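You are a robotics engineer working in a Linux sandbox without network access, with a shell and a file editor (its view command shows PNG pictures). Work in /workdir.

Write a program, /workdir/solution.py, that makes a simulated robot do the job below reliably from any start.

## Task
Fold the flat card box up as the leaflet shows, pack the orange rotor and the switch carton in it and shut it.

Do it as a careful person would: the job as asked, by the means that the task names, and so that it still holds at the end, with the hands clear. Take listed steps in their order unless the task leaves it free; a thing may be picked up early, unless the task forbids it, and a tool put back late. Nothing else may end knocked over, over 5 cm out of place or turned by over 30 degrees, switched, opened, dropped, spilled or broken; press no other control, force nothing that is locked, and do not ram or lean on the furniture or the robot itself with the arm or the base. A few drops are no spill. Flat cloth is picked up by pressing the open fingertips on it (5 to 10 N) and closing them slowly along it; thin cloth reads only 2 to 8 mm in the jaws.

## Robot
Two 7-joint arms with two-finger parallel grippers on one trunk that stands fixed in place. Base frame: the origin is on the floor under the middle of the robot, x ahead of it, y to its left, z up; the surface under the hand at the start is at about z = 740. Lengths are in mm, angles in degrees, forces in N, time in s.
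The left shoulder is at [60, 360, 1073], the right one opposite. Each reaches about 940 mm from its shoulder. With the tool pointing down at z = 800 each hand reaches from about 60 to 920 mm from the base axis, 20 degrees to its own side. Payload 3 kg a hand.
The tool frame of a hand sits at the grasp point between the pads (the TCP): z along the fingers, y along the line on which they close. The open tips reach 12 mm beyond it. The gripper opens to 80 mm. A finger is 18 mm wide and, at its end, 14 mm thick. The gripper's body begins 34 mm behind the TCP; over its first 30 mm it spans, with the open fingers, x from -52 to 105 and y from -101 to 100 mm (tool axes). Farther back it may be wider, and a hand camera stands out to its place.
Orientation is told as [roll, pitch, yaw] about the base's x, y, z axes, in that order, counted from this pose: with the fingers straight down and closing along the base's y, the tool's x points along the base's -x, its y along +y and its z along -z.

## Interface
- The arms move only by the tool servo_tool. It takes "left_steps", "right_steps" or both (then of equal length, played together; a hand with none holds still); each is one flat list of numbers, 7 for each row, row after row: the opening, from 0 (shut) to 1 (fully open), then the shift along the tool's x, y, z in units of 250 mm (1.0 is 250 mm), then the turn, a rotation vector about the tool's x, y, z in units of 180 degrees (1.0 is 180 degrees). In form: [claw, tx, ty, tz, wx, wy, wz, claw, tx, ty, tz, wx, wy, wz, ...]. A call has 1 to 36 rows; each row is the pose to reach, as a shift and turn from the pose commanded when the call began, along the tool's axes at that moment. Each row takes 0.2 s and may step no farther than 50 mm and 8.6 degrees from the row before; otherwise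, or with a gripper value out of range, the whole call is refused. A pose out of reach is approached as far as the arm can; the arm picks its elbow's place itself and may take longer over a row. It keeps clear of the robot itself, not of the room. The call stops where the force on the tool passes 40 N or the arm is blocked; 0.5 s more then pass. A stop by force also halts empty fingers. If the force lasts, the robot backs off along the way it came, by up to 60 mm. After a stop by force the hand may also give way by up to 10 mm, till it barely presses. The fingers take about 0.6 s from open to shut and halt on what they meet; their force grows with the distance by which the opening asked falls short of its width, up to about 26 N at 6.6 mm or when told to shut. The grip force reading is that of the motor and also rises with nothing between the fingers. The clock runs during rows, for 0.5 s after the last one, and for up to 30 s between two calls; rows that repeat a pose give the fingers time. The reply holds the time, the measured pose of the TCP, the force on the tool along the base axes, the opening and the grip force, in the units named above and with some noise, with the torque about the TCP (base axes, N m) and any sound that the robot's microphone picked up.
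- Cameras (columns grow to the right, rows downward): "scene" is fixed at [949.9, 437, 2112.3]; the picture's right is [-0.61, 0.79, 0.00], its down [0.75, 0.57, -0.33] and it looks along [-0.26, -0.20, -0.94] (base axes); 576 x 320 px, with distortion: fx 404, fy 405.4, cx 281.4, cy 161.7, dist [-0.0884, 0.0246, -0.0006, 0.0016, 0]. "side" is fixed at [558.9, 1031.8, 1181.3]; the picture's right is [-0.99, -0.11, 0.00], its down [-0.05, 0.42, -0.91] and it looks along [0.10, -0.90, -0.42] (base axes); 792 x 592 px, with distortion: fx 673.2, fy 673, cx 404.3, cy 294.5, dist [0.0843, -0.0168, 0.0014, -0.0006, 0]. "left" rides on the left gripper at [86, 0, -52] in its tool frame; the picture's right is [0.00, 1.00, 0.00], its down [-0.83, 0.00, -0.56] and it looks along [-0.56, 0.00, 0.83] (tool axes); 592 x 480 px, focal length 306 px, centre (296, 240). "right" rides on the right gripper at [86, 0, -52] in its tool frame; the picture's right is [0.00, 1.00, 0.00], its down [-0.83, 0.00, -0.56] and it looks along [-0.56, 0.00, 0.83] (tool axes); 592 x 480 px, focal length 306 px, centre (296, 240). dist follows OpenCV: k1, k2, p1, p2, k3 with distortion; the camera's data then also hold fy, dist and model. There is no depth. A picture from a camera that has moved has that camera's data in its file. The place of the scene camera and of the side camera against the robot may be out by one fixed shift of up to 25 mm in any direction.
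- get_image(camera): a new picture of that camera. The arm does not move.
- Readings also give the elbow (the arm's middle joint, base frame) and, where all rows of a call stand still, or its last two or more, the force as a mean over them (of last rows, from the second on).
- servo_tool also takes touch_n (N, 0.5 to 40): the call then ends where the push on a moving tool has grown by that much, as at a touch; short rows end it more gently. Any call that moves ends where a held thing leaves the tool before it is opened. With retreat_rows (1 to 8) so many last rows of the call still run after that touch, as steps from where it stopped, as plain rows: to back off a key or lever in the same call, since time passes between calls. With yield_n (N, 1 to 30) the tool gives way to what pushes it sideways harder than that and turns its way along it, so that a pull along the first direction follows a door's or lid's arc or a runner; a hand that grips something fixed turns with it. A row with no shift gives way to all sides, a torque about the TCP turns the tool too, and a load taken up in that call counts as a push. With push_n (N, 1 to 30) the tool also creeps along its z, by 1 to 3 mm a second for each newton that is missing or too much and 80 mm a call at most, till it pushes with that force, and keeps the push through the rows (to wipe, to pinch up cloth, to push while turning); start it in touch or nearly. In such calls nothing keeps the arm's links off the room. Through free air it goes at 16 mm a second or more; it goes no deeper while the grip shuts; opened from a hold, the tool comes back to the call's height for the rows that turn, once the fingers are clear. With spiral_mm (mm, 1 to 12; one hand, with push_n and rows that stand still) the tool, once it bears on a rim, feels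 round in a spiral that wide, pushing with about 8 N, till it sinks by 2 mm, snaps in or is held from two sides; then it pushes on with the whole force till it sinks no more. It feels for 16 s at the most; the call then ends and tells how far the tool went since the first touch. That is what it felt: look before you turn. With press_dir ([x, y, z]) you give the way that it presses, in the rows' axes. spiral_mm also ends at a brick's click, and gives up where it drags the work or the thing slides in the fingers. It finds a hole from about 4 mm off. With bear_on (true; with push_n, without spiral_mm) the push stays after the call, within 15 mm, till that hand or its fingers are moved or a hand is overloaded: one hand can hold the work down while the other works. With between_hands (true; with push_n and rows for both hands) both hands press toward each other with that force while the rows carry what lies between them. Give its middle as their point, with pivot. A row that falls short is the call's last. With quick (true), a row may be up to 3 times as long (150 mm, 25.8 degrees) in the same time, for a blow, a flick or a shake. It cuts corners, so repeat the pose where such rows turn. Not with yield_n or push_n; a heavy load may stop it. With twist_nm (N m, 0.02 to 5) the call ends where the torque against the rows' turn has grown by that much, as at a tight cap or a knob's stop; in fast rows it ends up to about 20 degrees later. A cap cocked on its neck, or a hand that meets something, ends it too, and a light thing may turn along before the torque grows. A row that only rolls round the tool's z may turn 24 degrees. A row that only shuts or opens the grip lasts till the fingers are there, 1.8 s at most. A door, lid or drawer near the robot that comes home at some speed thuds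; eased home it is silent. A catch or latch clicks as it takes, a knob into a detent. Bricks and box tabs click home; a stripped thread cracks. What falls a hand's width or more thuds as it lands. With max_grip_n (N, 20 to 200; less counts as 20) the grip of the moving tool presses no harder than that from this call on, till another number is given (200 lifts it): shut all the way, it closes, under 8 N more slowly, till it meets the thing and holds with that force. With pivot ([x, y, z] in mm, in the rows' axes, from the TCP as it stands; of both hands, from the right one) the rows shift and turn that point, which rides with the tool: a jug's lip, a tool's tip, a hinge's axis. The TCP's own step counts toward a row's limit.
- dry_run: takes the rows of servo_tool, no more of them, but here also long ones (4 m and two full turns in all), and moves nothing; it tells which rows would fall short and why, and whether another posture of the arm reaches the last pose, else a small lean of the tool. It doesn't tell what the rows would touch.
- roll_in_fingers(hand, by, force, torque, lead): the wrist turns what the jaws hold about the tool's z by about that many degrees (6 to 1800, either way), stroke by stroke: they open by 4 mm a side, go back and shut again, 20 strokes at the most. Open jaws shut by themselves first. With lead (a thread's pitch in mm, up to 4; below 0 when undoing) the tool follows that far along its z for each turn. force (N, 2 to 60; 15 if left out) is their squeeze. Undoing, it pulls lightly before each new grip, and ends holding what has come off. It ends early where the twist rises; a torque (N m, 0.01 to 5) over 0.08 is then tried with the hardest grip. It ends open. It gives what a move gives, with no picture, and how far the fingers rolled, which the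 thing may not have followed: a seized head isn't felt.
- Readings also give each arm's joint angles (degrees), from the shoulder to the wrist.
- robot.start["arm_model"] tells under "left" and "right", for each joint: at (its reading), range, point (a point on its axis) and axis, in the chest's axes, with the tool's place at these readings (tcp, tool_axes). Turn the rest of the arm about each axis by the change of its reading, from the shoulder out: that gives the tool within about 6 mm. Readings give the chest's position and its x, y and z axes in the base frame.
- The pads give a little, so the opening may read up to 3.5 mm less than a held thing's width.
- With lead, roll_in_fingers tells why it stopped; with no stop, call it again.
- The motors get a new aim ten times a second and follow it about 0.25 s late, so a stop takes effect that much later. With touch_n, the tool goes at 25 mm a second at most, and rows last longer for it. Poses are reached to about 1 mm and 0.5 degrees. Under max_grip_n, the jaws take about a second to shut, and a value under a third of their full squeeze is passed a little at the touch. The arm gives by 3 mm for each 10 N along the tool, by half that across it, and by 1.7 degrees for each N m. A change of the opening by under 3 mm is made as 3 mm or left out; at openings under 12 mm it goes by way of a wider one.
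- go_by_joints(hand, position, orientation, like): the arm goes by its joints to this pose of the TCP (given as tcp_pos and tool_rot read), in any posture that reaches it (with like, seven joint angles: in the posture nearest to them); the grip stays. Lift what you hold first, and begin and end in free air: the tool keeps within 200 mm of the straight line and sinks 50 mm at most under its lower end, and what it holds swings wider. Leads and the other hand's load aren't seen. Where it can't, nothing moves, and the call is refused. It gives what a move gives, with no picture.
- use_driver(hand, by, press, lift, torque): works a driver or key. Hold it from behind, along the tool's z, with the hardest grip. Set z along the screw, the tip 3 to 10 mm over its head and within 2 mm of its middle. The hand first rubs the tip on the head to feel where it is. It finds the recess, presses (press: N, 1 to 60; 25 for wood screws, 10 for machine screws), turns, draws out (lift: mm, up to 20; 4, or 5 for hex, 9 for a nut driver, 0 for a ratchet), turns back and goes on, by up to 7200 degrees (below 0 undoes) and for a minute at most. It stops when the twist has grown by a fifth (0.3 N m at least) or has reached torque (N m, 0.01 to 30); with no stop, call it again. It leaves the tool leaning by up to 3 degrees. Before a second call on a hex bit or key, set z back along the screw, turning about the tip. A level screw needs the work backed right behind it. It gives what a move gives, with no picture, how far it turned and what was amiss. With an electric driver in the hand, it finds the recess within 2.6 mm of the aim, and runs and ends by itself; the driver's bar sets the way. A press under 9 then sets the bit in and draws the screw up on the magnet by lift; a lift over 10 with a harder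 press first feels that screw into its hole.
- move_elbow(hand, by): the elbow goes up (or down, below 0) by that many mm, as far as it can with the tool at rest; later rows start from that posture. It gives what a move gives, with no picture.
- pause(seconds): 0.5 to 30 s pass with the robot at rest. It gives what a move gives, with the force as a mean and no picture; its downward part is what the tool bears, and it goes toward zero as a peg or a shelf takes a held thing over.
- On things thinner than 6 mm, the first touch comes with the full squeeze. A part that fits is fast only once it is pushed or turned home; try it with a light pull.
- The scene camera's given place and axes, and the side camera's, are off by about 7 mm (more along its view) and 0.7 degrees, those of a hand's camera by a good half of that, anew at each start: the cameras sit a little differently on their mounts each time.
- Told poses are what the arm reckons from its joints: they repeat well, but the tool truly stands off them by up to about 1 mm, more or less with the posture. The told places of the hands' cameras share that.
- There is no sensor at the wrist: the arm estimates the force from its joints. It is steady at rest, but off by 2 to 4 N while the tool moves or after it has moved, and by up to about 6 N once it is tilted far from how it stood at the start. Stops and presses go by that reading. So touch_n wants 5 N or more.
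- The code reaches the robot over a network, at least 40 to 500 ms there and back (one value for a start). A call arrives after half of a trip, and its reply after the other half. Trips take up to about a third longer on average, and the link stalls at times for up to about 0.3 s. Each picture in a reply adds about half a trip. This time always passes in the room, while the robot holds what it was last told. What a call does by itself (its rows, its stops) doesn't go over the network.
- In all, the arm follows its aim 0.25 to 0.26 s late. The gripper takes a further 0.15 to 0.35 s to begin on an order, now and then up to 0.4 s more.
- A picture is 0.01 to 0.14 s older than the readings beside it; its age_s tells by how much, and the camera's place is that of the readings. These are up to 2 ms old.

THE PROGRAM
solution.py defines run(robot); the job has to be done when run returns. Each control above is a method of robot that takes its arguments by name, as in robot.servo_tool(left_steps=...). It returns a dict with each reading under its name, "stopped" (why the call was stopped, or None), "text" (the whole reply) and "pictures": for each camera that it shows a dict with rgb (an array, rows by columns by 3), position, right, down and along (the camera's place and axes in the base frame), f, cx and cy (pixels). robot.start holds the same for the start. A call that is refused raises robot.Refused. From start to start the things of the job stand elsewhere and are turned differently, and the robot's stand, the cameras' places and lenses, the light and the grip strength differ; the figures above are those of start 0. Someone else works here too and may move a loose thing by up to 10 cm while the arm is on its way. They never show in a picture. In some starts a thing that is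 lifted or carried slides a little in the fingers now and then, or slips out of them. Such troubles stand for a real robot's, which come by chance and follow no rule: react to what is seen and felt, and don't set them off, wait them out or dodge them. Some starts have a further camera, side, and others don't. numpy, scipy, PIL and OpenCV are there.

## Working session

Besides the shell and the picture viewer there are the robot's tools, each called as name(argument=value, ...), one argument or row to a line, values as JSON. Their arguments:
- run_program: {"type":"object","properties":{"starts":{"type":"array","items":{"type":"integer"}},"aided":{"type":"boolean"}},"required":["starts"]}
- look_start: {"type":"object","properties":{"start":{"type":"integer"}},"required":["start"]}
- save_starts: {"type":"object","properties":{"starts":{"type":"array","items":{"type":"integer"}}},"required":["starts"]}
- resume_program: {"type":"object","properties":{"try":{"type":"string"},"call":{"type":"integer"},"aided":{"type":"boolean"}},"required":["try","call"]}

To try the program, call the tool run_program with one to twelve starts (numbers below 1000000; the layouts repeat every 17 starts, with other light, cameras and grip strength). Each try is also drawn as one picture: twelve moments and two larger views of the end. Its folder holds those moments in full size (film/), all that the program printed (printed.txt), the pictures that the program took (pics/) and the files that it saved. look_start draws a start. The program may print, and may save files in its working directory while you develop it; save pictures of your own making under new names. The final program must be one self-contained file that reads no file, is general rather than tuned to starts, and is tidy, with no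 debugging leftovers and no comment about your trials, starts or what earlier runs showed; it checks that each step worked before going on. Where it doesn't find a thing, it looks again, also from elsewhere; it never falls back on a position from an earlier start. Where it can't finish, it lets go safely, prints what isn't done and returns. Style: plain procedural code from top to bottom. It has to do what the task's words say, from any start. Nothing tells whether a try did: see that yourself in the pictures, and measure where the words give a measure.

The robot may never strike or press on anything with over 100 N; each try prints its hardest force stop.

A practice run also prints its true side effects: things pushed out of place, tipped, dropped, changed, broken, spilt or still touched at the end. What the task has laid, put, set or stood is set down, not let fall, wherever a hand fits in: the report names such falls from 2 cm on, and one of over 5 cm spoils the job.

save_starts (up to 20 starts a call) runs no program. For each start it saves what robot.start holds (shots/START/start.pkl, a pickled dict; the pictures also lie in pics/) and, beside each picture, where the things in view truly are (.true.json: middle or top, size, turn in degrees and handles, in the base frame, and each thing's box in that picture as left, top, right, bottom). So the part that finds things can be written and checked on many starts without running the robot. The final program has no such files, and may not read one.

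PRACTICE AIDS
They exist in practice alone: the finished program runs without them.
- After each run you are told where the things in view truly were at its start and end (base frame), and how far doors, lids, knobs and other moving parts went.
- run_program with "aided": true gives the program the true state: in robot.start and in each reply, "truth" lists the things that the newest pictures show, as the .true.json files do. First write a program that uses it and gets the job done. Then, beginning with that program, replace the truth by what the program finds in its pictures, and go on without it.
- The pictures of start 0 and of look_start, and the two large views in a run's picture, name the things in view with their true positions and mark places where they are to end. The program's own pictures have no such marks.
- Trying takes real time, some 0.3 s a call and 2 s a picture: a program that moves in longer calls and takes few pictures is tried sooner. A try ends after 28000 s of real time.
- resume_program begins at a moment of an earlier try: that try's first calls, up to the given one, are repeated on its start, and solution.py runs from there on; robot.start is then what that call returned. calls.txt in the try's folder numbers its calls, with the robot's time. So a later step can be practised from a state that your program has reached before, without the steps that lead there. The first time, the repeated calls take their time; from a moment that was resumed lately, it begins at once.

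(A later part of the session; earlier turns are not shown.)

```bash
cd /workdir; ls; wc -l src/*.py solution.py; cat src/c_steps.py
```

```text
dev
mk
pics
runs
shots
solution.py
src
start0
   273 src/a_core.py
   355 src/b_model.py
   109 src/b_vision.py
   582 src/c_steps.py
   248 src/d_items.py
    95 src/z_dev.py
  1669 solution.py
  3331 total

# ---------------------------------------------------------------- steps

def attempt(what, done, action, chains=(), loose=(), tries=3):
    """Do a step, and do it again until the cameras show that it has worked; see fit_box for chains and loose."""
    for _ in range(tries):
        if done():
            return
        try:
            action()
        except Trouble as trouble:
            print('%s: %s' % (what, trouble))
            log('TROUBLE', what, str(trouble)[:90]); st('trouble')  #dev
            let_go()
        look(chains, loose)
        stage(what)  #dev
    if not done():
        raise GiveUp(what)


def let_go():
    """Take the load off both hands and free what they pinch."""
    go(**{hand: (measured(hand)[0] + 3 * Z, measured(hand)[1], min(80, opening(hand) + 14)) for hand in HANDS}, hold=4)


def hold_down(hand, u, v, lean=20, width=80):
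    """Pin the card to the table with both fingertips."""
    move(hand, pose([u, v, 40], across(hand, lean), HEEL, width))
    press(hand, [u, v, 3], across(hand, lean), HEEL, 21)
    st('hold')  #dev


def drag_blank(x, y):
    """Slide the blank under the fingertips to this place and square it to the robot, with both hands if both reach it."""
    spots = {'left': ([0, 240], 40), 'right': ([-45, -170], 24)}
    if front_bend() > 9 or stretch(pose([-45, -170, 3], across('right', 10))) > 690:
        spots = {'left': ([0, 20], 80)}
        x += 120 * max(0, cos_sin(S['box'][2])[1])
    go(**{'right': place([x, min(y, S['box'][1]) - 200, TABLE + 200], across('right')),
          **{hand: pose([*spot, 70], across(hand, 10), HEEL, width) for hand, (spot, width) in spots.items()}})
    for hand, (spot, _) in spots.items():
        press(hand, [*spot, 3], across(hand, 10), HEEL, 11)
    st('drag0')  #dev
    tips = {hand: S['aim'][hand][0] + S['aim'][hand][1] @ HEEL for hand in spots}
    set_box(x, y, 0)
    ends = {}
    for hand, (spot, _) in spots.items():
        way = [*spot, 0] - in_box(tips[hand]) * [1, 1, 0]
        height = tips[hand][2] - TABLE + 0.6 * way[0] / max(np.linalg.norm(way), 3)
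        ends[hand] = pose([*spot, height] + np.clip(0.12 * way, -15, 15), across(hand, 10), HEEL)
    go(**ends, step=7, hold=2)
    st('drag1')  #dev
    go(**{hand: raised(hand, 28) for hand in spots}, step=5)


def blank_lies_at(x, y, slack=1):
    return np.all(np.abs(S['box'] - [x, y, 0]) < slack * np.array([8, 12, 2.5]))


def keep_in_place():
    """Clear the way again, and bring the blank back if it has been pushed well away from where both hands reach it."""
    clear_items(30)
    attempt('bringing the blank back', lambda: blank_lies_at(*S['work'], 2.5), lambda: drag_blank(*S['work']), tries=4)


def catch_edge(hand, at, outward, grip, step=3.0):
    """Slide a fingertip along the table against a flat panel's edge until it grips it.

    at(d, z) is the waypoint with the finger d outside the edge; returns the last d and z.
    """
    move(hand, at(8, 12), step=20)
    move(hand, at(8, 4), step=4, hold=1)
    sag = S['aim'][hand][0][2] - measured(hand)[0][2]
    move(hand, at(8, sag - 2), step=0.8, hold=1)
    table = sag - 2 + measured(hand)[0][2] - S['aim'][hand][0][2]
    dig = 0.2 if outward @ U < 0 else 0.8     # a tip that slides away from the robot jams if it presses
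    d, z = 5.0, float(np.clip(table, -0.7, 1.5)) + sag - dig
    move(hand, at(d, z), step=1.5, hold=1)
    tare(hand)
    st(' table %.1f sag %.1f' % (table, sag))  #dev
    for d in np.arange(2 - step, -13, -step):
        move(hand, at(d, z), step=1.5, hold=1)
        st(' creep d%.0f z%.1f' % (d, z))  #dev
        if force(hand) @ outward > grip and d < -2:
            break
    return d, z


def side_pose(hand, u, z, width=None):
    """The left hand works the far side, the right hand the near one."""
    sign, rot = SIGN[hand], across(hand, 20)
    return pose([sign * u, sign * 20, z], rot, flank(rot, -sign * U), width)


def lift_side(hand):
    """Start a side's crease: lift its edge by friction while the other hand pins the floor."""
    sign, other = SIGN[hand], HANDS[hand == 'left']
    keep_in_place()
    go(**{other: [pose([-sign * 10, -sign * 45, z], across(other, 20), HEEL, 80) for z in (90, 40)],
          hand: [side_pose(hand, 149, z, 0) for z in (90, 25)]})
    hold_down(other, -sign * 10, -sign * 45)
    d, z = catch_edge(hand, lambda d, z: side_pose(hand, 145 + d, z), sign * U, 8)
    arc = []
    for a in (2, 4, 7, 10, 14, 18, 22, 26, 30, 35, 40, 45, 50, 55, 60, 65):
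        c, s = cos_sin(a)
        arc.append(side_pose(hand, 91.5 + 53.5 * c + 1.5 * s + d * np.interp(a, [30, 70], [1, 0.6]),
                             z + 53.5 * s - np.interp(a, [30, 70], [0, 3])))
    move(hand, arc, hold=1)
    st('a65')  #dev
    shift(hand, [sign * 35, 0, 3], step=6)


def crease_sides():
    """Push both sides over toward each other, well past upright, since they spring back."""
    def both(u, z, width=None):
        return {hand: side_pose(hand, u, z, width) for hand in HANDS}

    def arc(angles):
        points = []
        for a in angles:
            c, s = cos_sin(a)
            u, z = (53.5 * c, 53.5 * s - 10.5) if a <= 90 else (43 * c, 43 * s)
            points.append(both(91.5 + u + 1.5 * s - np.interp(a, [30, 60], [0, 2]), 1.5 + z - 1.5 * c))
        return {hand: [point[hand] for point in points] for hand in HANDS}

    keep_in_place()
    go(**both(152, 90, 0))
    go(**both(152, 17), step=25)
    go(**both(140, 17), step=4)
    go(**arc([*range(35, 121, 5), 124, 128, 132, 136]), hold=12)
    st('q136')  #dev
    go(**arc(range(130, 89, -8)))
    go(**both(125, 46), step=8)


def ear_name(end, sign):
    return side_name(sign) + end + ' ear'


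def fold_ear(end, sign):
    """Swing an ear inward, then pinch it flat against its side so that it stays square."""
    hand, flat = 'right' if end == 'front' else 'left', angle(ear_name(end, sign)) < 45
    squeeze = 16 if end == 'front' and flat else 11
    sag = 27 * cos_sin(angle(side_name(sign) + 'side'))[0]

    def at(inward, beyond, width=56, z=21):
        return pose([sign * (91.5 - inward), SIGN[hand] * (83 + beyond), z], across(hand), width=width)

    keep_in_place()
    if end == 'front':
        hold_down('left', 0, 165)
    else:
        hold_down('right', 0, -165, lean=8)
    if flat:
        move(hand, at(-sag, 46, 80, 90))
        move(hand, [at(-sag, 46, 80), at(4, 46)], step=20, hold=1)
        move(hand, [at(35 + 46 * cos_sin(a)[1], 46 * cos_sin(a)[0]) for a in range(-20, 101, 10)], hold=1)
        st('swung')  #dev
        move(hand, [at(77, 66), at(7, 66)], step=20)
    else:
        move(hand, at(7, 66, z=90))
        move(hand, at(7, 66), step=25)
    move(hand, [at(7, 30), at(12, 10), at(10, -10), at(4, -22)], step=8, hold=1)
    move(hand, at(12, -28, 40), hold=2)
    move(hand, at(squeeze / 2 - 1.5, -30, squeeze), hold=4)
    st('pinch')  #dev
    move(hand, at(10, -28, 46), hold=3)
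    move(hand, [at(10, -10, 46), at(10, 30, 46)], step=10)


def hold_sides_upright():
    """Press the back ears down and draw them together: that squares the sides and pins the box."""
    def at(z, width):
        return pose([0, 85, z], across('left', 17), width=width)

    move('left', at(100, 80))
    move('left', at(70, 80), step=20, hold=2)
    tare('left')
    z = 55.0
    move('left', at(z, 80), step=2, hold=1)
    for width in (74, 68, 62, 56, 52):
        z += np.clip((force('left')[2] - 14) / 3.4, -3, 2)
        move('left', at(z, width), step=1.5, hold=3)
    bear('left', 22)
    st('ears held')  #dev


def behind(v, z, lean=0, width=0):
    """The right hand's leading finger pushes toward the lid with its back at this point."""
    return pose([0, v, z], along(lean), (0, width / 2 + (14 if width else 12), 12), width)


def astride(z, width, v=-88, lean=0):
    """The right hand stands over the front wall, its outer finger's pad on the wall's face."""
    return pose([0, v, z], along(lean), (0, -width / 2, 12), width)


def strip_edge(wall, top, inner):
    """Where (v, z) the free edge of the front strip is at these angles of its three creases."""
    c, s = cos_sin(np.cumsum([wall, top, inner]))
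    lengths = [53.1, 6.9, 51.5]
    return np.array([-86.5 - c @ lengths - 1.5 * s[2], 1.5 + s @ lengths - 1.5 * c[2]])


def pin_floor():
    """Hold the floor down between the sides, or it would rise with the front strip."""
    keep_in_place()
    go(left=pose([0, 15, 110], across('left', 12), HEEL, 40), right=behind(-206, 110))
    hold_down('left', 0, 15, 12, 40)


def curl_front():
    """Turn the front strip's edge up by friction, until it stays far enough off the table to get under it."""
    def at(a, push):
        c, s = cos_sin(a / 2)
        return behind(*strip_edge(0, a - min(a / 2, 14), min(a / 2, 14)) + (push * c, z - push * s), -2)

    pin_floor()
    d, z = catch_edge('right', lambda d, z: behind(-198 - d, z, -2), -V, 7, step=2)
    move('right', [at(a, -d) for a in (2, 4, 7, 10, 14, 18, 22, 26, 30, 35, 40, 45, 50, 55)], hold=1)
    st('c55')  #dev
    move('right', [at(a, -d * (a - 20) / 30) for a in range(50, 19, -6)])
    move('right', behind(-210, 20), hold=1)
    st('rest')  #dev


def lift_front(first, last, width):
    """Get under the edge of the front strip and push the wall up along its arc, from one angle to the other."""
    def at(a, push):
        load = min(a, 8 + 0.43 * a, 28)
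        v, z = strip_edge(a, 17 + 0.6 * load, 0.5 * load)
        c, s = cos_sin(a + 17 + 1.1 * load)
        return behind(v + push + min(4, 12 * c / s), max(z - 12, 9), 18, width)

    move('right', at(first, -14), step=15)
    move('right', at(first, 2), step=4, hold=1)
    st('l0')  #dev
    move('right', [at(a, 3) for a in np.linspace(first + 2, last, 24)], hold=2)
    st('l%d' % last)  #dev


def loosen_front():
    """Crease the front wall with the floor pinned, so that it comes up easily when only the ears are held."""
    pin_floor()
    lift_front(0, 70, 0)
    shift('right', [0, -100, -10], step=10)


def roll_front_over():
    """Lift the strip with open jaws and roll its inner wall over the ears."""
    def over(a, radius, lean):
        return behind(*(np.array([0, -85.5, 54.6]) + radius * ray(a) + 1.5 * ray(a + 90))[1:], lean, 42)

    lift_front(18, 85, 42)
    bear('left', 22)
    move('right', [over(45, 43, 22), over(25, 45, 26)], step=5, hold=1)
    st('psi25')  #dev


def gather_front():
    """Bring a front wall that was rolled over before, and has sprung back, between the jaws."""
    move('right', astride(100, 80, -145, 30))
    move('right', astride(30, 80, -140, 30), step=15)
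    move('right', [astride(1.5 + 45 * cos_sin(a)[1], 80, -88 - 45 * cos_sin(a)[0], 30) for a in range(40, 91, 10)], step=8, hold=1)
    st('arc')  #dev
    move('right', [astride(46, width, -88, 44) for width in np.repeat([80, 70, 60, 50, 42], 2)], hold=1)
    st('over')  #dev
    move('right', astride(46, 42, -89, 26), step=3, hold=1)
    st('gathered')  #dev


def close_double_wall():
    """Slide down astride the double wall and draw its inner wall in; the left hand leaves once the ears are caught."""
    bear('left', 18)
    move('right', [astride(46, 42, -89, 20), astride(43, 42, -88, 14), astride(37, 42, -87.5, 8)], step=3, hold=1)
    if opening('right') > 48:
        raise Trouble('the inner wall does not turn down')
    shift('left', [0, 0, 2], hold=1)    # the inner wall needs the sides to give a little
    st('eased')  #dev
    for z, width, lean in ((30, 38, 4), (24, 30, 0), (15, 27, 0)):
        move('right', astride(z, width, -87, lean), step=3, hold=2)
        st('B z%d w%d' % (z, width))  #dev
    shift('left', [0, 0, 30], step=4)
    shift('left', [0, 60, 30])
    for z, width in ((14, 22), (14, 17), (13, 13)):
        move('right', astride(z, width, -87), step=3, hold=3)
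        st('B z%d w%d' % (z, width))  #dev


def lock_tabs():
    """Squeeze the double wall flat and press it down under the palm until its tabs click home."""
    def at(z, width):
        move('right', pose([0, -81, z], DOWN, width=width), step=2, hold=4)
        st('z%d w%.1f' % (z, width))  #dev

    for z, width in ((15, 7.5), (19, 6), (15, 8.5), (22, 5), (17, 6), (22, 5), (15, 7.5), (19, 6), (15, 5)):
        if S['clicks'] < 2:
            at(z, 13)
            at(z, width)
        for z, jaws in ((4, width), (0, width), (1, 13), (-1, 13)):
            if S['clicks'] < 2 and (opening('right') < 12 or z < 4 and measured('right')[0][2] < TABLE + 25):
                at(z, jaws)
    if S['clicks'] >= 2:
        for z, jaws in ((9, opening('right')), (15, 16), (-1, 16)):
            at(z, jaws)
    move('right', pose([0, -81, 16], DOWN), step=4)
    set_jaws('right', 70, hold=4)


def front_bend():
    return sum(map(angle, FRONT))


def fold_front():
    attempt('turning up the front strip', lambda: front_bend() > 9, curl_front, [FRONT], tries=5)
    attempt('creasing the front wall', lambda: strip_edge(*map(angle, FRONT))[1] > 55, loosen_front, [FRONT])
    keep_in_place()
    S['clicks'] = 0
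    go(left=pose([0, 85, 110], across('left', 17), width=80), right=behind(-202, 130))
    hold_sides_upright()
    if front_bend() < 100:
        roll_front_over()
    else:
        gather_front()
    close_double_wall()
    lock_tabs()


def front_is_locked():
    """The double wall stands square, and its tabs were heard to click home."""
    return abs(angle('front wall') - 90) < 8 and abs(angle('wall top') + angle('inner wall') - 180) < 25 and S['clicks'] > 0


def fold_over(rot, tip, crease, outward, top, rest):
    """Fold a 45 mm panel of the lid from its rest angle to top, with the left hand's shut fingers."""
    def at(out, z):
        return pose(np.asarray(crease) + out * outward + z * Z, rot, tip, 0)

    def by_edge(a, push, z):
        c, s = cos_sin(a)
        return at(45 * c + 1.5 * s + push, z + 45 * s)

    def by_face(a):
        c, s = cos_sin(a)
        radius = np.interp(a, [60, 100], [38, 36])
        if a <= 90:
            return at(45 * c + 1.5 * s - np.interp(a, [30, 70, 90], [bite, 2, 0]), max(1, 45 * s - 45 + radius))
        return at(radius * c + 1.5 * s, 1.5 + radius * s - 1.5 * c)

    bite = 4
    move('left', at(49, 62))
    if rest < 8:
        d, z = catch_edge('left', lambda d, z: at(45 + d, z), outward, 10, step=2)
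        move('left', [by_edge(a, d, z) for a in (2, 4, 7, 10, 14, 18, 22, 26, 30)], hold=1)
        st('a30')  #dev
        move('left', [by_edge(24, d / 2, z), by_edge(18, 0, z), by_edge(12, 6, z)], hold=1)
        rest, bite = 9, max(4, -d - 3)      # the lid may have slid away under the push
    low = max(1.0, 45 * cos_sin(rest)[1] - 7)
    move('left', [at(50, low + 4), at(49, low)], step=20)
    move('left', by_face(rest), step=3, hold=1)
    move('left', [by_face(a) for a in [*np.arange(rest + 3, min(top, 90), 5), *np.arange(top, 90, -8)[::-1], top]], hold=3)
    st('top')  #dev
    if top > 90:
        move('left', [by_face(a) for a in np.linspace(top - 10, 80, 6)])
    shift('left', 30 * outward, step=8)
    move('left', [raised('left', 75), pose([0, 350, 130], rot)])


def lid_hold_lean():
    """The least lean with which the right hand reaches the lid over the tray, or None."""
    leans = [lean for lean in range(18, 25, 2) if stretch(pose([0, 162, 3], across('right', lean), HEEL)) < 699]
    return leans[0] if leans else None


def tray_is_in_reach():
    """The right hand reaches the lid, and the near wing overhangs the table's edge."""
    wing = S['origin'] + S['axes'] @ (262 * V)
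    return lid_hold_lean() and abs(S['box'][2]) < 6 and -22 < wing[0] - S['work'][0] < 12


def slide_tray():
    """Pull the tray by its front wall to where both hands reach the lid."""
    x, y = S['work']
    reachable = SHOULDER['right'][1] + np.sqrt(770 ** 2 - (x - SHOULDER['right'][0]) ** 2) - 102
    go(left=pose([0, 230, 190], across('left')), right=pose([0, -83, 120], DOWN, width=36))
    move('right', pose([0, -83, 24], DOWN), step=20)
    set_jaws('right', 0, hold=5)
    set_box(x, min(y, reachable), 0)
    move('right', pose([0, -83, 24], DOWN), step=8, hold=2)
    set_jaws('right', 30)


def hold_lid(rot):
    """Press the lid onto the table with the right hand; once the back wall is creased, the tray rocks up as it does."""
    attempt('sliding the tray within reach', tray_is_in_reach, slide_tray)
    lean = lid_hold_lean()
    arc = [pose(on_lid(a, 0, 22.5, -1.5), across('right', lean), HEEL, 50) for a in np.linspace(angle('back wall') + 10, 5, 6)]
    go(left=pose([0, 350, 200], rot, width=0), right=pose([0, 150, 130], across('right', lean), HEEL, 50))
    move('right', arc[0], step=25)
    move('right', arc, step=8)
    st('rocked')  #dev
    press('right', [0, 162, 3], across('right', lean), HEEL, 21)
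    st('hold')  #dev
    move('left', pose([0, 350, 130], rot))


def release_lid():
    """Let the lid rise, and push the tray back down, since it may stay balanced on its back edge."""
    lean = lid_hold_lean()
    move('left', pose([0, 350, 200], across('left')))
    move('right', [pose([0, v, z], across('right', lean), HEEL) for v, z in ((159, 25), (150, 50), (130, 135))], step=15)
    st('let')  #dev
    move('right', [pose([0, 25, z], across('right')) for z in (135, 20, 90)], step=20)
    st('pushed')  #dev


def fold_wing(sign):
    rot = across('left', 20)
    hold_lid(rot)
    fold_over(rot, flank(rot, -sign * U), [sign * 87, 270, 0], sign * U, 172, angle(side_name(sign) + 'wing'))
    release_lid()


def lift_flap():
    """Turn the flap's edge up far enough to take hold of the lid by it."""
    hold_lid(across('left'))
    fold_over(DOWN, (0, -12, 12), [0, 302.4, 0], V, 70, angle('flap'))


def fold_flap():
    """The flap is creased only a little past square: its spring is what keeps the lid shut."""
    rot = across('left', 10)
    hold_lid(rot)
    fold_over(rot, TOE, [0, 302.4, 0], V, 108, angle('flap'))
    release_lid()


def on_lid(wall, lid, distance, outside=1.5):
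    """Point on the lid's outer face, this far from its crease, at these two hinge angles."""
    return np.array([0, 86.5, 1.5]) + 53 * ray(wall) + distance * ray(wall + lid) + outside * ray(wall + lid - 90)


def lid_angle():
    """The lid's angle from the table: 0 lying open, 180 shut."""
    return angle('back wall') + angle('lid')


def hold_front():
    """Pin the tray by the top of its front wall, leaning clear of the lid."""
    move('right', pose([0, -84, 100], across('right', 45), HEEL, 0))
    press('right', [0, -84, 56], across('right', 45), HEEL, 20)
    st('anchor')  #dev
    position, rot = measured('right')
    if in_box(position + rot @ HEEL)[2] < 53:
        raise Trouble('the fingers have slipped off the front wall')


def raise_back_wall():
    """Pinch the flap and swing the lid upright by it; let go, the back wall's crease holds it off the table."""
    def by_edge(flap, off=0):
        edge = on_lid(0, 0, 162.9, 0) + 45 * ray(flap) + 1.5 * ray(flap - 90)
        return pose(edge + off * V, along(np.interp(flap, [25, 70], [-5, -20])), (0, 18, 1), 36)

    def at(wall, lid, flap, radius=26, width=0):
        a = wall + lid + flap
        return pose(on_lid(wall, lid, 162.9, 0) + radius * ray(a), along(a - 90), width=width)

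    rest = min(angle('flap'), 60)
    move('left', pose([0, 330, 170], across('left'), width=36))
    hold_front()
    move('left', [(by_edge(rest, 9)[0] + 70 * Z, along(), 36), by_edge(rest - 4, 7)], step=20)
    move('left', [by_edge(flap) for flap in np.linspace(rest - 4, 70, 7)], step=4, hold=1)
    st('gathered')  #dev
    move('left', [at(0, 0, 70, 38, 12), at(0, 0, 70, 26, 12)], step=4)
    move('left', at(0, 0, 70), hold=4)
    st('pinch')  #dev
    move('left', [at(a, min(a / 2, 4), np.interp(a, [0, 40, 93], [70, 40, 24])) for a in [*range(3, 31, 3), *range(33, 94, 5)]], hold=2)
    st('lifted')  #dev
    move('left', [at(a, 0, np.interp(a, [32, 88], [40, 26])) for a in range(88, 31, -8)], hold=1)
    move('left', at(32, 0, 40, width=36), hold=3)
    move('left', at(32, 0, 40, 80, 36), step=15)
    st('free')  #dev


def astride_corner(a, gap=0):
    """The left hand's open jaws hold the back wall upright and the lid at this angle from the table."""
    lean = 188 - a
    distance = (80 * cos_sin(lean)[0] - 1.5 - gap + 1.5 * cos_sin(a)[1]) / -cos_sin(a)[0]
    return pose(on_lid(90, a - 90, distance), along(-lean), (0, -40, 12), 80)


def swing_lid():
    """Swing the lid over the tray with the left hand, pushing far out on it so that the tray does not slide away."""
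    def under(a, distance=150, width=0):
        lid = max(np.interp(a, [26, 44, 55, 108, 118], [0, 2, 5, 20, 28]), a - 90, angle('lid') + 3 * (a > rest + 6))
        tip = (0, -width / 2 - (14 if width else 12), 12)
        _, v, z = on_lid(a - lid, lid, distance)
        return pose([0, v, max(z, 52)], along(-min(48, 177 - a)), tip, width)   # any lower, and the gripper's body meets the table

    rest = lid_angle() - 4
    move('left', pose([0, 350, 210], across('left'), width=0))
    hold_front()
    move('left', pose([0, 370, 200], along(-30)))
    move('left', [under(rest, 215), under(rest, 154)], step=15)
    st('under')  #dev
    move('left', [under(a, np.interp(a, [26, 55], [153, 150])) for a in np.linspace(rest + 4, 118, 10)], step=8, hold=1)
    move('left', [under(118, width=width) for width in range(10, 81, 10)] + [under(a, width=80) for a in (126, 134)], step=8, hold=1)
    st('up')  #dev
    shift('right', [0, 0, 18], step=3, hold=2)
    st('let')  #dev
    shift('right', [0, -70, 10], step=15)
    move('left', [under(a, 284 - a, 80) for a in (138, 142, 146, 150, 154)], step=4)
    st('a154')  #dev
    move('left', under(155, 88, 80), step=4, hold=1)
    st('slid')  #dev
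    move('left', astride_corner(155, 2), step=3, hold=1)
    st('clamp')  #dev


def tuck_flap():
    """Bend the flap in with the right hand while the left one lowers the lid, until the flap is behind the front wall."""
    def on_flap(a, flap, radius, off=0):
        off += 1.5 + 9 * abs(cos_sin(a + flap - 215)[1])
        return pose(on_lid(90, a - 90, 162.9, 0) + radius * ray(a + flap) + off * ray(a + flap - 90), across('right', 35), width=0)

    move('right', [pose([0, -150, 160], across('right', 35)), on_flap(155, 50, 33, 25)], step=20)
    move('right', [on_flap(155, flap, 33) for flap in range(55, 116, 10)], step=3, hold=1)
    st('f105')  #dev
    for a, flap, radius in ((159, 116, 33), (163, 115, 31), (166, 113, 25), (168, 109, 20)):
        go(left=astride_corner(a), right=on_flap(a, flap, radius), step=2, hold=1)
        st('g%d' % a)  #dev
    shift('right', [0, -15, 4], step=3)
    shift('right', [0, -80, 20])


def shut_lid():
    if lid_angle() < 155:
        if angle('lid') > 33 or angle('back wall') < 12:    # swung from there, its wings would land on the back ears
            raise GiveUp('shutting the lid, which has sprung open')
        swing_lid()
        tuck_flap()
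    else:
        position, rot, width = astride_corner(168)
        back = position + S['axes'] @ (12 * V)      # the back wall leans out a little
        move('left', (back + 50 * Z, rot, width))
        move('left', [(back, rot, width), (position, rot, width)], step=4, hold=1)
        st('again')  #dev
    tare('left')
    for a in (172, 176, 180):
        move('left', astride_corner(a), step=2, hold=1)
        st('g%d' % a)  #dev
        if force('left')[2] > 15:
            raise Trouble('the lid does not go down')
    shift('left', [0, 8, 15], step=2, hold=2)


def lid_is_shut():
    return abs(angle('back wall') - 90) < 12 and abs(lid_angle() - 180) < 5


def fold_tray():
    for hand in HANDS:
        name = side_name(SIGN[hand]) + 'side'
        attempt('lifting the ' + name, lambda: angle(name) > 18, lambda: lift_side(hand), [[name]], tries=5)
    attempt('creasing the sides', lambda: min(map(angle, SIDES)) > 65, crease_sides, [[name] for name in SIDES])
    for end, sign in itertools.product(('front', 'back'), (1, -1)):
        name = ear_name(end, sign)
        attempt('folding the ' + name, lambda: angle(name) > 83, lambda: fold_ear(end, sign), [[name]], SIDES)
    attempt('folding and locking the front wall', front_is_locked, fold_front, [FRONT], SIDES + EARS)
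    S['model'][[HINGE[name] for name in SIDES + EARS + FRONT]] = 89.5


def fold_lid():
    if angle('back wall') < 16:  #dev
        attempt('lifting the flap', lambda: angle('flap') > 18, lift_flap, [['flap']], tries=5)  #undent
    attempt('raising the back wall', lambda: angle('back wall') > 16, raise_back_wall, [['back wall']], ['lid', 'flap'])
    for sign in (1, -1):
        name = side_name(sign) + 'wing'
        attempt('folding the ' + name, lambda: angle(name) > 83, lambda: fold_wing(sign), [[name]], LID, tries=5)
    attempt('folding the flap', lambda: angle('flap') > 44, fold_flap, [['flap']], LID[:2])
```

```bash
cd /workdir; ls runs | tail -12; ls runs/105_start83; cat runs/105_start83/log.txt | tail -60
```

```text
101_start77
102_start26
102_start43
102_start77
103_start62
104_start68
105_start79
105_start80
105_start81
105_start82
105_start83
105_start94
calls.txt
detail.txt
film
film.png
log.txt
pics
printed.txt
solution.py
states.txt
truth.jsonl
surve #4 t=3 box 536 110 15.0 rotor 679 -140 90 carton 477 -196 68 edge 376
bringblankintoreach #18 t=28 box 491 162 1.2 
calib #25 t=34 box 495 161 1.4 
liftifarside #46 t=68 box 494 162 1.8 Fs=29 
liftinearside #66 t=98 box 496 162 2.1 Ns=32 
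creassides #76 t=118 box 496 163 2.5 Ns=74 Fs=74 
foldifarfrontear #94 t=149 box 496 163 2.4 FF=88 
foldinearfrontear #113 t=180 box 496 163 2.5 NF=86 
foldifarbackear #131 t=212 box 495 163 2.6 FB=92 
foldinearbackear #149 t=243 box 497 163 2.2 NB=88 
JOLT stopped in row 12 (left hand): the force on the tool passed its limit at 40 N (t
turniupfrontstrip #171 t=278 box 496 172 2.1 
turniupfrontstrip #191 t=314 box 496 174 2.1 wt=19 
creasfrontwall #205 t=342 box 497 174 2.0 fw=35 
foldiandlockifrontwall #247 t=419 box 498 176 2.2 Ns=88 Fs=89 fw=89 wt=70 iw=53 
creasfrontwall #259 t=447 box 498 176 2.2 wt=97 iw=90 
TROUBLE creasing the front wall stopped in row 4 (left hand): the force on the tool passed its limit at 40 N
creasfrontwall #267 t=461 box 498 176 2.2 
creasfrontwall #279 t=487 box 498 176 2.2 
GIVEUP creasing the front wall
```

```bash
cd /workdir; cat src/a_core.py src/d_items.py; cat mk dev/S dev/R dev/RR
```

```text
"""Fold the flat card box up, pack the rotor and the switch carton in it, and shut it.

Units are mm, degrees and N. Most points are given in the box frame: its origin
lies on the table under the middle of the box's floor, U runs across the box away
from the robot, V toward the lid and Z up. "Near" and "far" are -U and +U.
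"""
import itertools
import re

import cv2
import numpy as np
from scipy.spatial.transform import Rotation

TABLE = 740.0
U, V, Z = np.eye(3)
HANDS = ('left', 'right')
SIGN = {'left': 1, 'right': -1}
SHOULDER = {'left': np.array([60.0, 360.0, 1073.0]), 'right': np.array([60.0, -360.0, 1073.0])}
DOWN = np.diag([-1.0, 1.0, -1.0])   # fingers down, closing along V
TIP = (0, 0, 12)                    # points of the tool: between the fingertips,
HEEL = (9, 0, 12)                   # the tips' edge on the camera's side
TOE = (-9, 0, 12)                   # and their edge on the other side
ELBOW_OUT = [-50, 22, 60, 138, -25, 45, -62]    # a posture of the left arm that leaves room for the right

S = {}                              # what is known of the robot and the box


class Trouble(Exception):
    """A move did not go as planned; the step may be tried again."""


class GiveUp(Exception):
    """The job cannot be finished."""


# ---------------------------------------------------------------- geometry

def cos_sin(angle):
    return np.cos(np.radians(angle)), np.sin(np.radians(angle))


def turn(axis, angle):
    return cv2.Rodrigues(np.radians(angle) * np.asarray(axis, float))[0]


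def ray(angle):
    """Unit vector at this angle from V toward Z."""
    return np.array([0.0, *cos_sin(angle)])


def along(lean=0):
    """Fingers down and closing along V, their tips swung toward +V by lean."""
    return turn(U, lean) @ DOWN


def across(hand, lean=0):
    """Fingers down and closing along U, the hand leaning toward its own arm."""
    return turn(U, -SIGN[hand] * lean) @ turn(Z, -SIGN[hand] * 90) @ DOWN


def flank(rot, toward):
    """The tip corner of shut fingers that leads when they move this way."""
    return (9, 12 * np.sign(rot[:, 1] @ toward), 12)


def set_box(x, y, yaw):
    S['box'] = np.array([x, y, yaw], float)
    S['origin'], S['axes'] = np.array([x, y, TABLE]), turn(Z, yaw)


def in_box(point):
    return S['axes'].T @ (np.asarray(point, float) - S['origin'])


def place(point, rot, tip=TIP, width=None):
    """Waypoint that puts a point of the tool at a point of the base frame."""
    return np.asarray(point, float) - rot @ np.asarray(tip, float), rot, width


def pose(point, rot, tip=TIP, width=None):
    """Waypoint that puts a point of the tool at a point of the box frame."""
    return place(S['origin'] + S['axes'] @ np.asarray(point, float), S['axes'] @ rot, tip, width)


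def stretch(waypoint):
    """How far the right wrist's centre is from its shoulder at this waypoint; 715 mm is the arm's limit."""
    fingers = waypoint[1][:, 2]
    arm = waypoint[0] - 207 * fingers - SHOULDER['right']
    return np.hypot(arm @ fingers, np.linalg.norm(np.cross(arm, fingers)) - 88)


# ---------------------------------------------------------------- moving

def note(reply):
    if 'left_tcp_pos' in reply:
        S['reply'] = reply
    S['clicks'] += sum(line.count('click') for line in reply['text'].split('\n') if 'heard' in line)
    dev_note(reply)  #dev
    return reply


def measured(hand):
    reply = S['reply']
    rot = Rotation.from_euler('xyz', reply[hand + '_tool_rot'], degrees=True).as_matrix() @ DOWN
    return np.array(reply[hand + '_tcp_pos'], float), rot


def opening(hand):
    return S['reply'][hand + '_gripper_width']


def is_off_aim(hand):
    (position, rot), aim = measured(hand), S['aim'][hand]
    return np.linalg.norm(position - aim[0]) > 2.5 or np.abs(rot - aim[1]).max() > 0.025


def aim_at_measured(hand):
    S['aim'][hand] = (*measured(hand), S['aim'][hand][2])


def tare(hand):
    S['tare'][hand] = np.array(S['reply'][hand + '_wrist_force'], float)


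def force(hand):
    """Force on the tool since the last tare, along the box's axes."""
    return S['axes'].T @ (np.array(S['reply'][hand + '_wrist_force']) - S['tare'][hand])


def split(plans, step):
    """Cut the hands' waypoints into rows that the robot accepts, in step with each other."""
    now = {hand: S['aim'][hand] for hand in plans}
    tracks = {hand: [] for hand in plans}
    for i in range(max(len(plan) for plan in plans.values())):
        legs, count = {}, 1
        for hand, plan in plans.items():
            goal = [old if new is None else new for old, new in zip(now[hand], plan[min(i, len(plan) - 1)])]
            shift = goal[0] - now[hand][0]
            twist = Rotation.from_matrix(now[hand][1].T @ goal[1]).as_rotvec()
            count = max(count, np.linalg.norm(shift) / step, np.degrees(np.linalg.norm(twist)) / 8)
            legs[hand], now[hand] = (now[hand][0], now[hand][1], shift, twist, goal[2]), tuple(goal)
        count = int(np.ceil(count - 1e-6))
        for hand, (start, rot, shift, twist, width) in legs.items():
            for part in np.arange(1, count + 1) / count:
                tracks[hand].append((start + part * shift, rot @ Rotation.from_rotvec(part * twist).as_matrix(), width))
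    return tracks


def as_rows(hand, track):
    start, axes, _ = S['aim'][hand]
    rows = []
    for position, rot, width in track:
        rows += [width / 80, *(axes.T @ (position - start) / 250), *(Rotation.from_matrix(axes.T @ rot).as_rotvec() / np.pi)]
    return [float(value) for value in rows]


def go(left=None, right=None, step=40.0, hold=0, jolts=2, **options):
    """Move one or both hands through waypoints (position, axes, opening; None keeps one).

    The move goes on if springy card leaves the fingers, or jolts a hand that holds it down (so many times).
    """
    plans = {hand: plan if isinstance(plan, list) else [plan]
             for hand, plan in zip(HANDS, (left, right)) if plan is not None}
    tracks = {hand: track + track[-1:] * hold for hand, track in split(plans, step).items()}
    idle = {hand: S['aim'][hand] for hand in HANDS if hand not in tracks}
    for first in range(0, max(len(track) for track in tracks.values()), 36):
        rows = {hand + '_steps': as_rows(hand, track[first:first + 36]) for hand, track in tracks.items()}
        standing = {hand: (*measured(hand), aim[2]) for hand, aim in idle.items()}
        reply = note(S['robot'].servo_tool(**rows, **options))
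        if reply['stopped']:
            found = re.search(r'row (\d+)', reply['stopped'])
            rest = {hand: track[first + (int(found.group(1)) - 1 if found else 0):] for hand, track in tracks.items()}
            S['aim'] = {**standing, **{hand: (*measured(hand), track[0][2]) for hand, track in rest.items()}}
            jolted = jolts > 0 and any(hand + ' hand' in reply['stopped'] for hand in idle)
            if not jolted and 'held thing left' not in reply['stopped']:
                raise Trouble(reply['stopped'].split(' (the readings')[0])
            if jolted: log('JOLT', reply['stopped'][:80])  #dev
            if idle:
                go(**idle, jolts=0)     # a stop takes the push off both hands
            return go(**rest, jolts=jolts - jolted, **options)
        S['aim'].update({hand: track[first:first + 36][-1] for hand, track in tracks.items()})
        short = [hand for hand in tracks if hand + ' hand out of reach' in reply['text'] and is_off_aim(hand)]
        for hand in short:
            aim_at_measured(hand)
        if short:
            raise Trouble('a pose is out of reach')


def move(hand, plan, **options):
    go(**{hand: plan}, **options)


def shift(hand, by, width=None, **options):
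    move(hand, (S['aim'][hand][0] + S['axes'] @ np.asarray(by, float), None, width), **options)


def set_jaws(hand, width, hold=3, **options):
    move(hand, (None, None, width), hold=hold, **options)


def raised(hand, height):
    """Waypoint straight above where the hand is aimed, at least this high over the table."""
    position = S['aim'][hand][0].copy()
    position[2] = max(position[2], TABLE + height)
    return position, S['aim'][hand][1], None


def press(hand, point, rot, tip, newtons):
    """Set the tool down on a point of the box and bear on it with this force."""
    point = np.asarray(point, float)
    move(hand, pose(point + 6 * Z, rot, tip), step=20, hold=2)
    tare(hand)
    move(hand, pose(point - newtons / 6 * Z - newtons / 14 * U, rot, tip), step=3, hold=1)
    bear(hand, newtons)


def bear(hand, newtons):
    """Raise or lower a hand that touches until it bears this force."""
    for _ in range(5):
        excess = force(hand)[2] - newtons
        if abs(excess) < 3:
            return
        shift(hand, [0, 0, np.clip(excess / 3.4, -3, 3)], step=2, hold=1)
    if force(hand)[2] < newtons / 3:
        raise Trouble('the %s hand finds nothing to bear on' % hand)


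def within_reach(waypoint):
    """This waypoint of the right hand, drawn toward its shoulder as far as it takes."""
    position, rot, width = waypoint
    while stretch((position, rot)) > 690:
        position = position + 0.01 * (SHOULDER['right'] - position) * [1, 1, 0]
    return position, rot, width


def home_pose(hand):
    if hand == 'left':
        return pose([0, 255, 190], across(hand), width=80)
    return within_reach(pose([0, -125, 190], across(hand), width=80))


def elbow_out():
    """How far the left elbow stands outside the upright plane through its shoulder and its hand."""
    reach = np.cross(Z, measured('left')[0] - SHOULDER['left'])
    return (np.array(S['reply']['left_elbow']) - SHOULDER['left']) @ reach / np.linalg.norm(reach)


def lift_hands(height):
    """Raise both hands to at least this height; they rise together, since one may stand over the other."""
    heights = {hand: S['aim'][hand][0][2] - TABLE for hand in HANDS}
    rise = height - min(heights.values())
    go(**{hand: raised(hand, min(heights[hand] + rise, height + 90)) for hand in HANDS}, step=25)


def go_home():
    """Lift both hands off the work and bring them to where their cameras see the whole box."""
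    lift_hands(130)
    go(**{hand: home_pose(hand) for hand in HANDS}, hold=1)
    st('home out %.0f' % elbow_out())  #dev
    for hand in filter(is_off_aim, HANDS):
        log('offaim', hand, measured(hand)[0] - S['aim'][hand][0])  #dev
        aim_at_measured(hand)
    if elbow_out() < -50:
        position, rot, _ = S['aim']['left']
        angles = Rotation.from_matrix(rot @ DOWN.T).as_euler('xyz', degrees=True)
        try:
            note(S['robot'].go_by_joints(hand='left', position=position.tolist(), orientation=angles.tolist(), like=ELBOW_OUT))
        except S['robot'].Refused:
            log('refused elbow')  #dev
            return
        aim_at_measured('left')
        st('elbow')  #dev


# ---------------------------------------------------------------- the rotor and the carton

# For each item: the turn after which it looks the same, the jaws' opening and the tips' height to grip it,
# its spot in the box, the height of its top, and how far from the middle of that it can be slid by.
ITEMS = {'rotor': {'period': 90, 'open': 62, 'height': 11.5, 'spot': (37, 30), 'top': 19, 'radius': 9},
         'carton': {'period': 180, 'open': 70, 'height': 5.0, 'spot': (-40, -23), 'top': 18, 'radius': 18}}


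def toward_shoulder(point):
    way = np.append(SHOULDER['right'][:2] - point[:2], 0)
    return way / np.linalg.norm(way)


def leaning(point, yaw, most, tip=TIP):
    """Tool axes at this yaw, leaning outward as little as it takes to reach a point; None if it takes more than most."""
    for lean in range(0, most + 1, 2):
        rot = turn(np.cross(Z, toward_shoulder(point)), lean) @ turn(Z, yaw) @ DOWN
        if stretch(place(point, rot, tip)) < 706:
            return rot
    return None


def grip_place(name):
    """Where the fingertips go to grip an item, and the tool's axes there; None if it lies too far away."""
    x, y, yaw = S['items'][name]
    period = ITEMS[name]['period']
    rot = leaning([x, y, TABLE + 5], (yaw + period / 2 - 15) % period - period / 2 + 15, 6)
    return None if rot is None else (np.array([x, y, TABLE + ITEMS[name]['height'] + 15 * abs(rot[2, 1])]), rot)


def draw_place(name):
    """Where the fingertips can bear on a far item, and the tool's axes there; None if even that is too far."""
    way = toward_shoulder(S['items'][name])
    for nearer in range(-2, ITEMS[name]['radius'] + 1):
        top = np.array([*S['items'][name][:2], TABLE + ITEMS[name]['top']]) + nearer * way
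        rot = leaning(top, np.degrees(np.arctan2(-way[1], -way[0])), 42, HEEL)      # any more, and the camera meets the table
        if rot is not None:
            return top, rot
    return None


def hover_over(name, aim, width):
    """Bring the right hand over the place on an item that aim gives, and find that place again from there."""
    before = None
    for _ in range(5):
        if aim(name) is None:
            raise Trouble('the %s lies too far away' % name)
        point, rot = aim(name)
        if before is not None and np.linalg.norm(point - before) < 15:
            return point, rot
        move('right', place([*point[:2], TABLE + 75], rot, width=width), hold=2)
        find_item(name)
        before = point
    raise Trouble('the %s does not lie still' % name)


def slide_item(top, rot, by):
    """Bear on an item's top with the shut fingertips and slide it by this much."""
    pressed = top - (2.5 + 3 * np.linalg.norm(rot[:2, 2])) * Z      # the arm gives more when it leans out
    move('right', place(top + 12 * Z, rot, HEEL), step=15, hold=1)
    move('right', place(pressed, rot, HEEL), step=2, hold=1)
    st('on top')  #dev
    move('right', place(pressed + by, rot, HEEL), step=6, hold=1)
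    st('drawn')  #dev
    shift('right', [0, 0, 20], step=6)
    shift('right', [0, 0, 40], hold=1)


def draw_nearer(name):
    """Draw an item that is too far away to be gripped toward the robot."""
    top, rot = hover_over(name, draw_place, 0)
    slide_item(top, rot, 55 * toward_shoulder(top))
    find_item(name)


def pick(name):
    """Take an item off the table with the right hand; returns the height of the tips and the tool's axes."""
    attempt('drawing the %s nearer' % name, lambda: grip_place(name), lambda: draw_nearer(name), tries=6)
    move('left', pose([0, 330, 230], across('left')))
    point, rot = hover_over(name, grip_place, ITEMS[name]['open'])
    move('right', place([*point[:2], TABLE + 35], rot))
    move('right', place(point, rot), step=5, hold=1, touch_n=10)
    st('down %s' % name)  #dev
    set_jaws('right', 0, hold=8, max_grip_n=20)
    st('grip ff %.0f' % S['reply']['right_finger_force'])  #dev
    check_held(name)
    return point[2] - TABLE, rot


def check_held(name):
    """If the fingers have closed on nothing, see where the item is now."""
    if opening('right') < 12:
        move('right', raised('right', 150), step=25)
        set_jaws('right', 80, max_grip_n=200)
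        find_item(name)
        raise Trouble('the %s is not in the fingers' % name)


def set_down(waypoint):
    """Lower a held item to this waypoint, or until it bears on something, and let it go."""
    for touch in (9, 10, 11):       # the force reading is rough, so a touch counts only if it comes again
        try:
            move('right', waypoint, step=3, hold=2, touch_n=touch)
        except Trouble:
            log("TOUCH")  #dev
            st('touch')  #dev
            continue
        break
    st('set')  #dev
    set_jaws('right', min(opening('right') + 7, 80), hold=4, max_grip_n=200)
    st('released')  #dev
    shift('right', [0, 0, 30], step=8)


def carry(name, path):
    """Take a held item along waypoints and set it down at the last; where the way is blocked, put it back."""
    position, rot, width = S['aim']['right']
    try:
        shift('right', [0, 0, 10], step=4)
        for waypoint in path[:-1]:
            move('right', waypoint, step=20)
            st('carry')  #dev
            check_held(name)
    except Trouble:
        if opening('right') < 75:
            move('right', [raised('right', 95), (position + 78 * Z, rot, width)], step=20)
            set_down((position, rot, width))
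        raise
    set_down(path[-1])


def park(name, spot):
    """Carry an item, just clear of the table, to a place out of the folding's way."""
    height, rot = pick(name)
    carry(name, [place([*spot, TABLE + height + lift], rot) for lift in (10, 0)])
    shift('right', [0, 0, 35], hold=1)
    find_item(name)


def is_in_box(name):
    return np.abs(in_box([*S['items'][name][:2], TABLE])[:2]).max() < 90


def excess(name):
    """How far (u, v) an item reaches beyond the part of the floor that the wings and the flap leave free."""
    outline = np.array([in_box(point)[:2] for point in np.vstack(item_faces(name, S['items'][name]))])
    return np.maximum(outline.max(0) - (85, 88), 0) + np.minimum(outline.min(0) + (85, 72), 0)


def is_packed(name):
    if not is_in_box(name):
        return False
    move('right', pose([0, 0, 150], across('right'), width=80), hold=1)
    find_item(name)
    log('inside %s %.0f %.0f %.0f' % (name, *in_box([*S['items'][name][:2], 0])[:2], S['items'][name][2]), excess(name))  #dev
    return not excess(name).any()


def carry_in(name):
    """Set an item down on the floor of the box."""
    height, _ = pick(name)
    u, v = ITEMS[name]['spot']
    heights = (height + 72, height + 28, max(9.5, height + 3))      # any lower, and the gripper's body rests on the walls
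    carry(name, [raised('right', height + 84)] + [pose([u, v, z], across('right')) for z in heights])
    S['items'][name] = np.append((S['origin'] + S['axes'] @ [u, v, 0])[:2], 90)


def nudge(name):
    """Slide an item that lies in the box away from its walls."""
    top, rot = np.append(S['items'][name][:2], TABLE + 3 + ITEMS[name]['top']), S['axes'] @ across('right')
    move('right', place(top + 60 * Z, rot, HEEL, 0), hold=3)
    slide_item(top, rot, -S['axes'][:, :2] @ (excess(name) + 8 * np.sign(excess(name))))


def pack(name):
    attempt('packing the ' + name, lambda: is_packed(name), lambda: (nudge if is_in_box(name) else carry_in)(name), tries=5)


def clearance(spot):
    """Distance from a point of the table to where the card and the fingers go while folding."""
    u, v = spot[:2] - np.array(S['work'])
    return min(np.hypot(max(abs(u) - half, 0), max(front - v, 0)) for half, front in ((158, -162), (98, -206), (28, -245)))


def free_spot(name):
    """A place on the table nearby that is out of the way, clear of the other item and in easy reach."""
    def room(spot):
        others = [np.linalg.norm(spot - item[:2]) - 104 for key, item in S['items'].items() if key != name]
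        return min(clearance(spot) - 54, 690 - stretch(place([*spot, TABLE + 5], DOWN)), table_margin(spot) - 32, *others)

    spots = [np.array([x, y], float) for x in range(380, 830, 8) for y in range(-400, 0, 8)]
    spot = max(spots, key=lambda spot: min(room(spot), 12) - 0.02 * np.linalg.norm(spot - S['items'][name][:2]))
    if room(spot) < 0:
        raise GiveUp('finding room for the %s beside the box' % name)
    return spot


def clear_items(room):
    for name in ITEMS:
        attempt('moving the %s aside' % name, lambda: clearance(S['items'][name]) > room, lambda: park(name, free_spot(name)), tries=4)


def work_place():
    """Where both hands reach the blank, with its near side and wing overhanging the table's edge."""
    x = max(np.clip(490, S['edge'] + 92, S['edge'] + 112), 460)
    return x, np.interp(x, [460, 520], [170, 142])


def arrange():
    """Bring the blank to its place, square to the robot, with the items clear of it."""
    x, y = S['work'] = work_place()
    clear_y = max(y, max(item[1] for item in S['items'].values()) + 270)
    attempt('bringing the blank into reach', lambda: blank_lies_at(x, clear_y), lambda: drag_blank(x, clear_y), tries=6)
    calibrate()
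    clear_items(50)
    attempt('bringing the blank into place', lambda: blank_lies_at(x, y), lambda: drag_blank(x, y), tries=6)


def withdraw():
    """Let go of everything and lift both hands clear, as far as that can be done."""
    for action in (let_go, lambda: lift_hands(170)):
        try:
            action()
        except (Trouble, S['robot'].Refused) as trouble:
            print('withdrawing: %s' % trouble)


def run(robot):
    S.update(robot=robot, reply=robot.start, clicks=0, tare={}, items={})
    S['aim'] = {hand: (*measured(hand), 80.0) for hand in HANDS}
    adopt(np.zeros(29))
    dev_start(robot)  #dev
    try:
        if not RESUME:  #dev
            survey()  #undent
            arrange()  #undent
        if angle('inner wall') != 89.5:  #dev
            fold_tray()  #undent
        fold_lid()
        for name in ITEMS:
            pack(name)
        attempt('shutting the lid', lid_is_shut, shut_lid, [LID])
        print('The box is folded, packed and shut.')
    except (GiveUp, Trouble, robot.Refused) as reason:
        print('Not done: %s, and all that follows it.' % reason)
        log('GIVEUP', reason)  #dev
        withdraw()
#!/usr/bin/env python3
# mk truth|vision [run call]
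import sys,glob,re
kind=sys.argv[1]
parts=['a_core','b_model','b_vision','c_steps','d_items']
s='\n'.join(open('/workdir/src/%s.py'%p).read() for p in parts)
if len(sys.argv)>2 and sys.argv[2]=='final':
    s='\n'.join(l[4:].replace('  #undent','') if l.endswith('#undent') else l for l in s.split('\n') if not l.endswith('#dev'))
else:
    s+=open('/workdir/src/z_dev.py').read()
    tab={}
    for arg in sys.argv[2:]:
        t,c=arg.split(':'); d='/workdir/runs/'+t
        l=[l for l in open(d+'/states.txt') if l.startswith(c+' ')][0]
        clock=[float(x.split()[1]) for x in open(d+'/calls.txt') if x.split()[0]==c][0]
        tab[clock]='(%s, %s)'%(c,l.split(' ',1)[1].strip())
    s+='\nfrom numpy import array\nRESUMES={%s}\n'%', '.join('%s: %s'%kv for kv in tab.items())
    import os
    if os.path.exists('/workdir/src/extra.py'): s+=open('/workdir/src/extra.py').read()
open('/workdir/solution.py','w').write(s)
compile(s,'s','exec')
#!/bin/bash
# S [run]: one summary per try: unusual lines and repeated stages
n=${1:-$(ls /workdir/runs | tail -1 | cut -c1-3)}
for d in /workdir/runs/${n}_*; do echo "# $(basename $d) $(head -1 $d/log.txt | cut -d' ' -f4-)"; awk 'NR>1{k=$1; if($0~/^(TROUBLE|GIVEUP|JOLT|TOUCH|   >>|refused)/ || (k==p && k!~/^(bring|inside|offaim)/) || k~/back$/ && k~/^bring/) {if(k==p) print last; print substr($0,1,130)} ; if(k!~/^(inside|offaim)/){p=k; last=substr($0,1,130)}} END{print last}' $d/log.txt | uniq | sed 's/  */ /g; s/ t=[0-9]*//'; done
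#!/bin/bash
# R try [from-line] [n]: detail of a resumed try, compact
cat /workdir/runs/$1/detail.txt | sed -E 's/ t=[0-9]+//; s/sw[-0-9\/]+ //; s/  */ /g' | tail -n +${2:-1} | head -${3:-50} | cut -c1-${4:-150}
#!/bin/bash
# right-hand only compact detail
/workdir/dev/R $1 ${2:-1} ${3:-50} 200 | grep -v '^home' | sed -E 's/L [-0-9. ]+F ([-0-9 ]+) w[0-9]+ /L(\1) /; s/#[0-9]+ //; s/gap[0-9]+ [a-z0-9-]+ //; s/stopped in //' | cut -c1-${4:-125}
```

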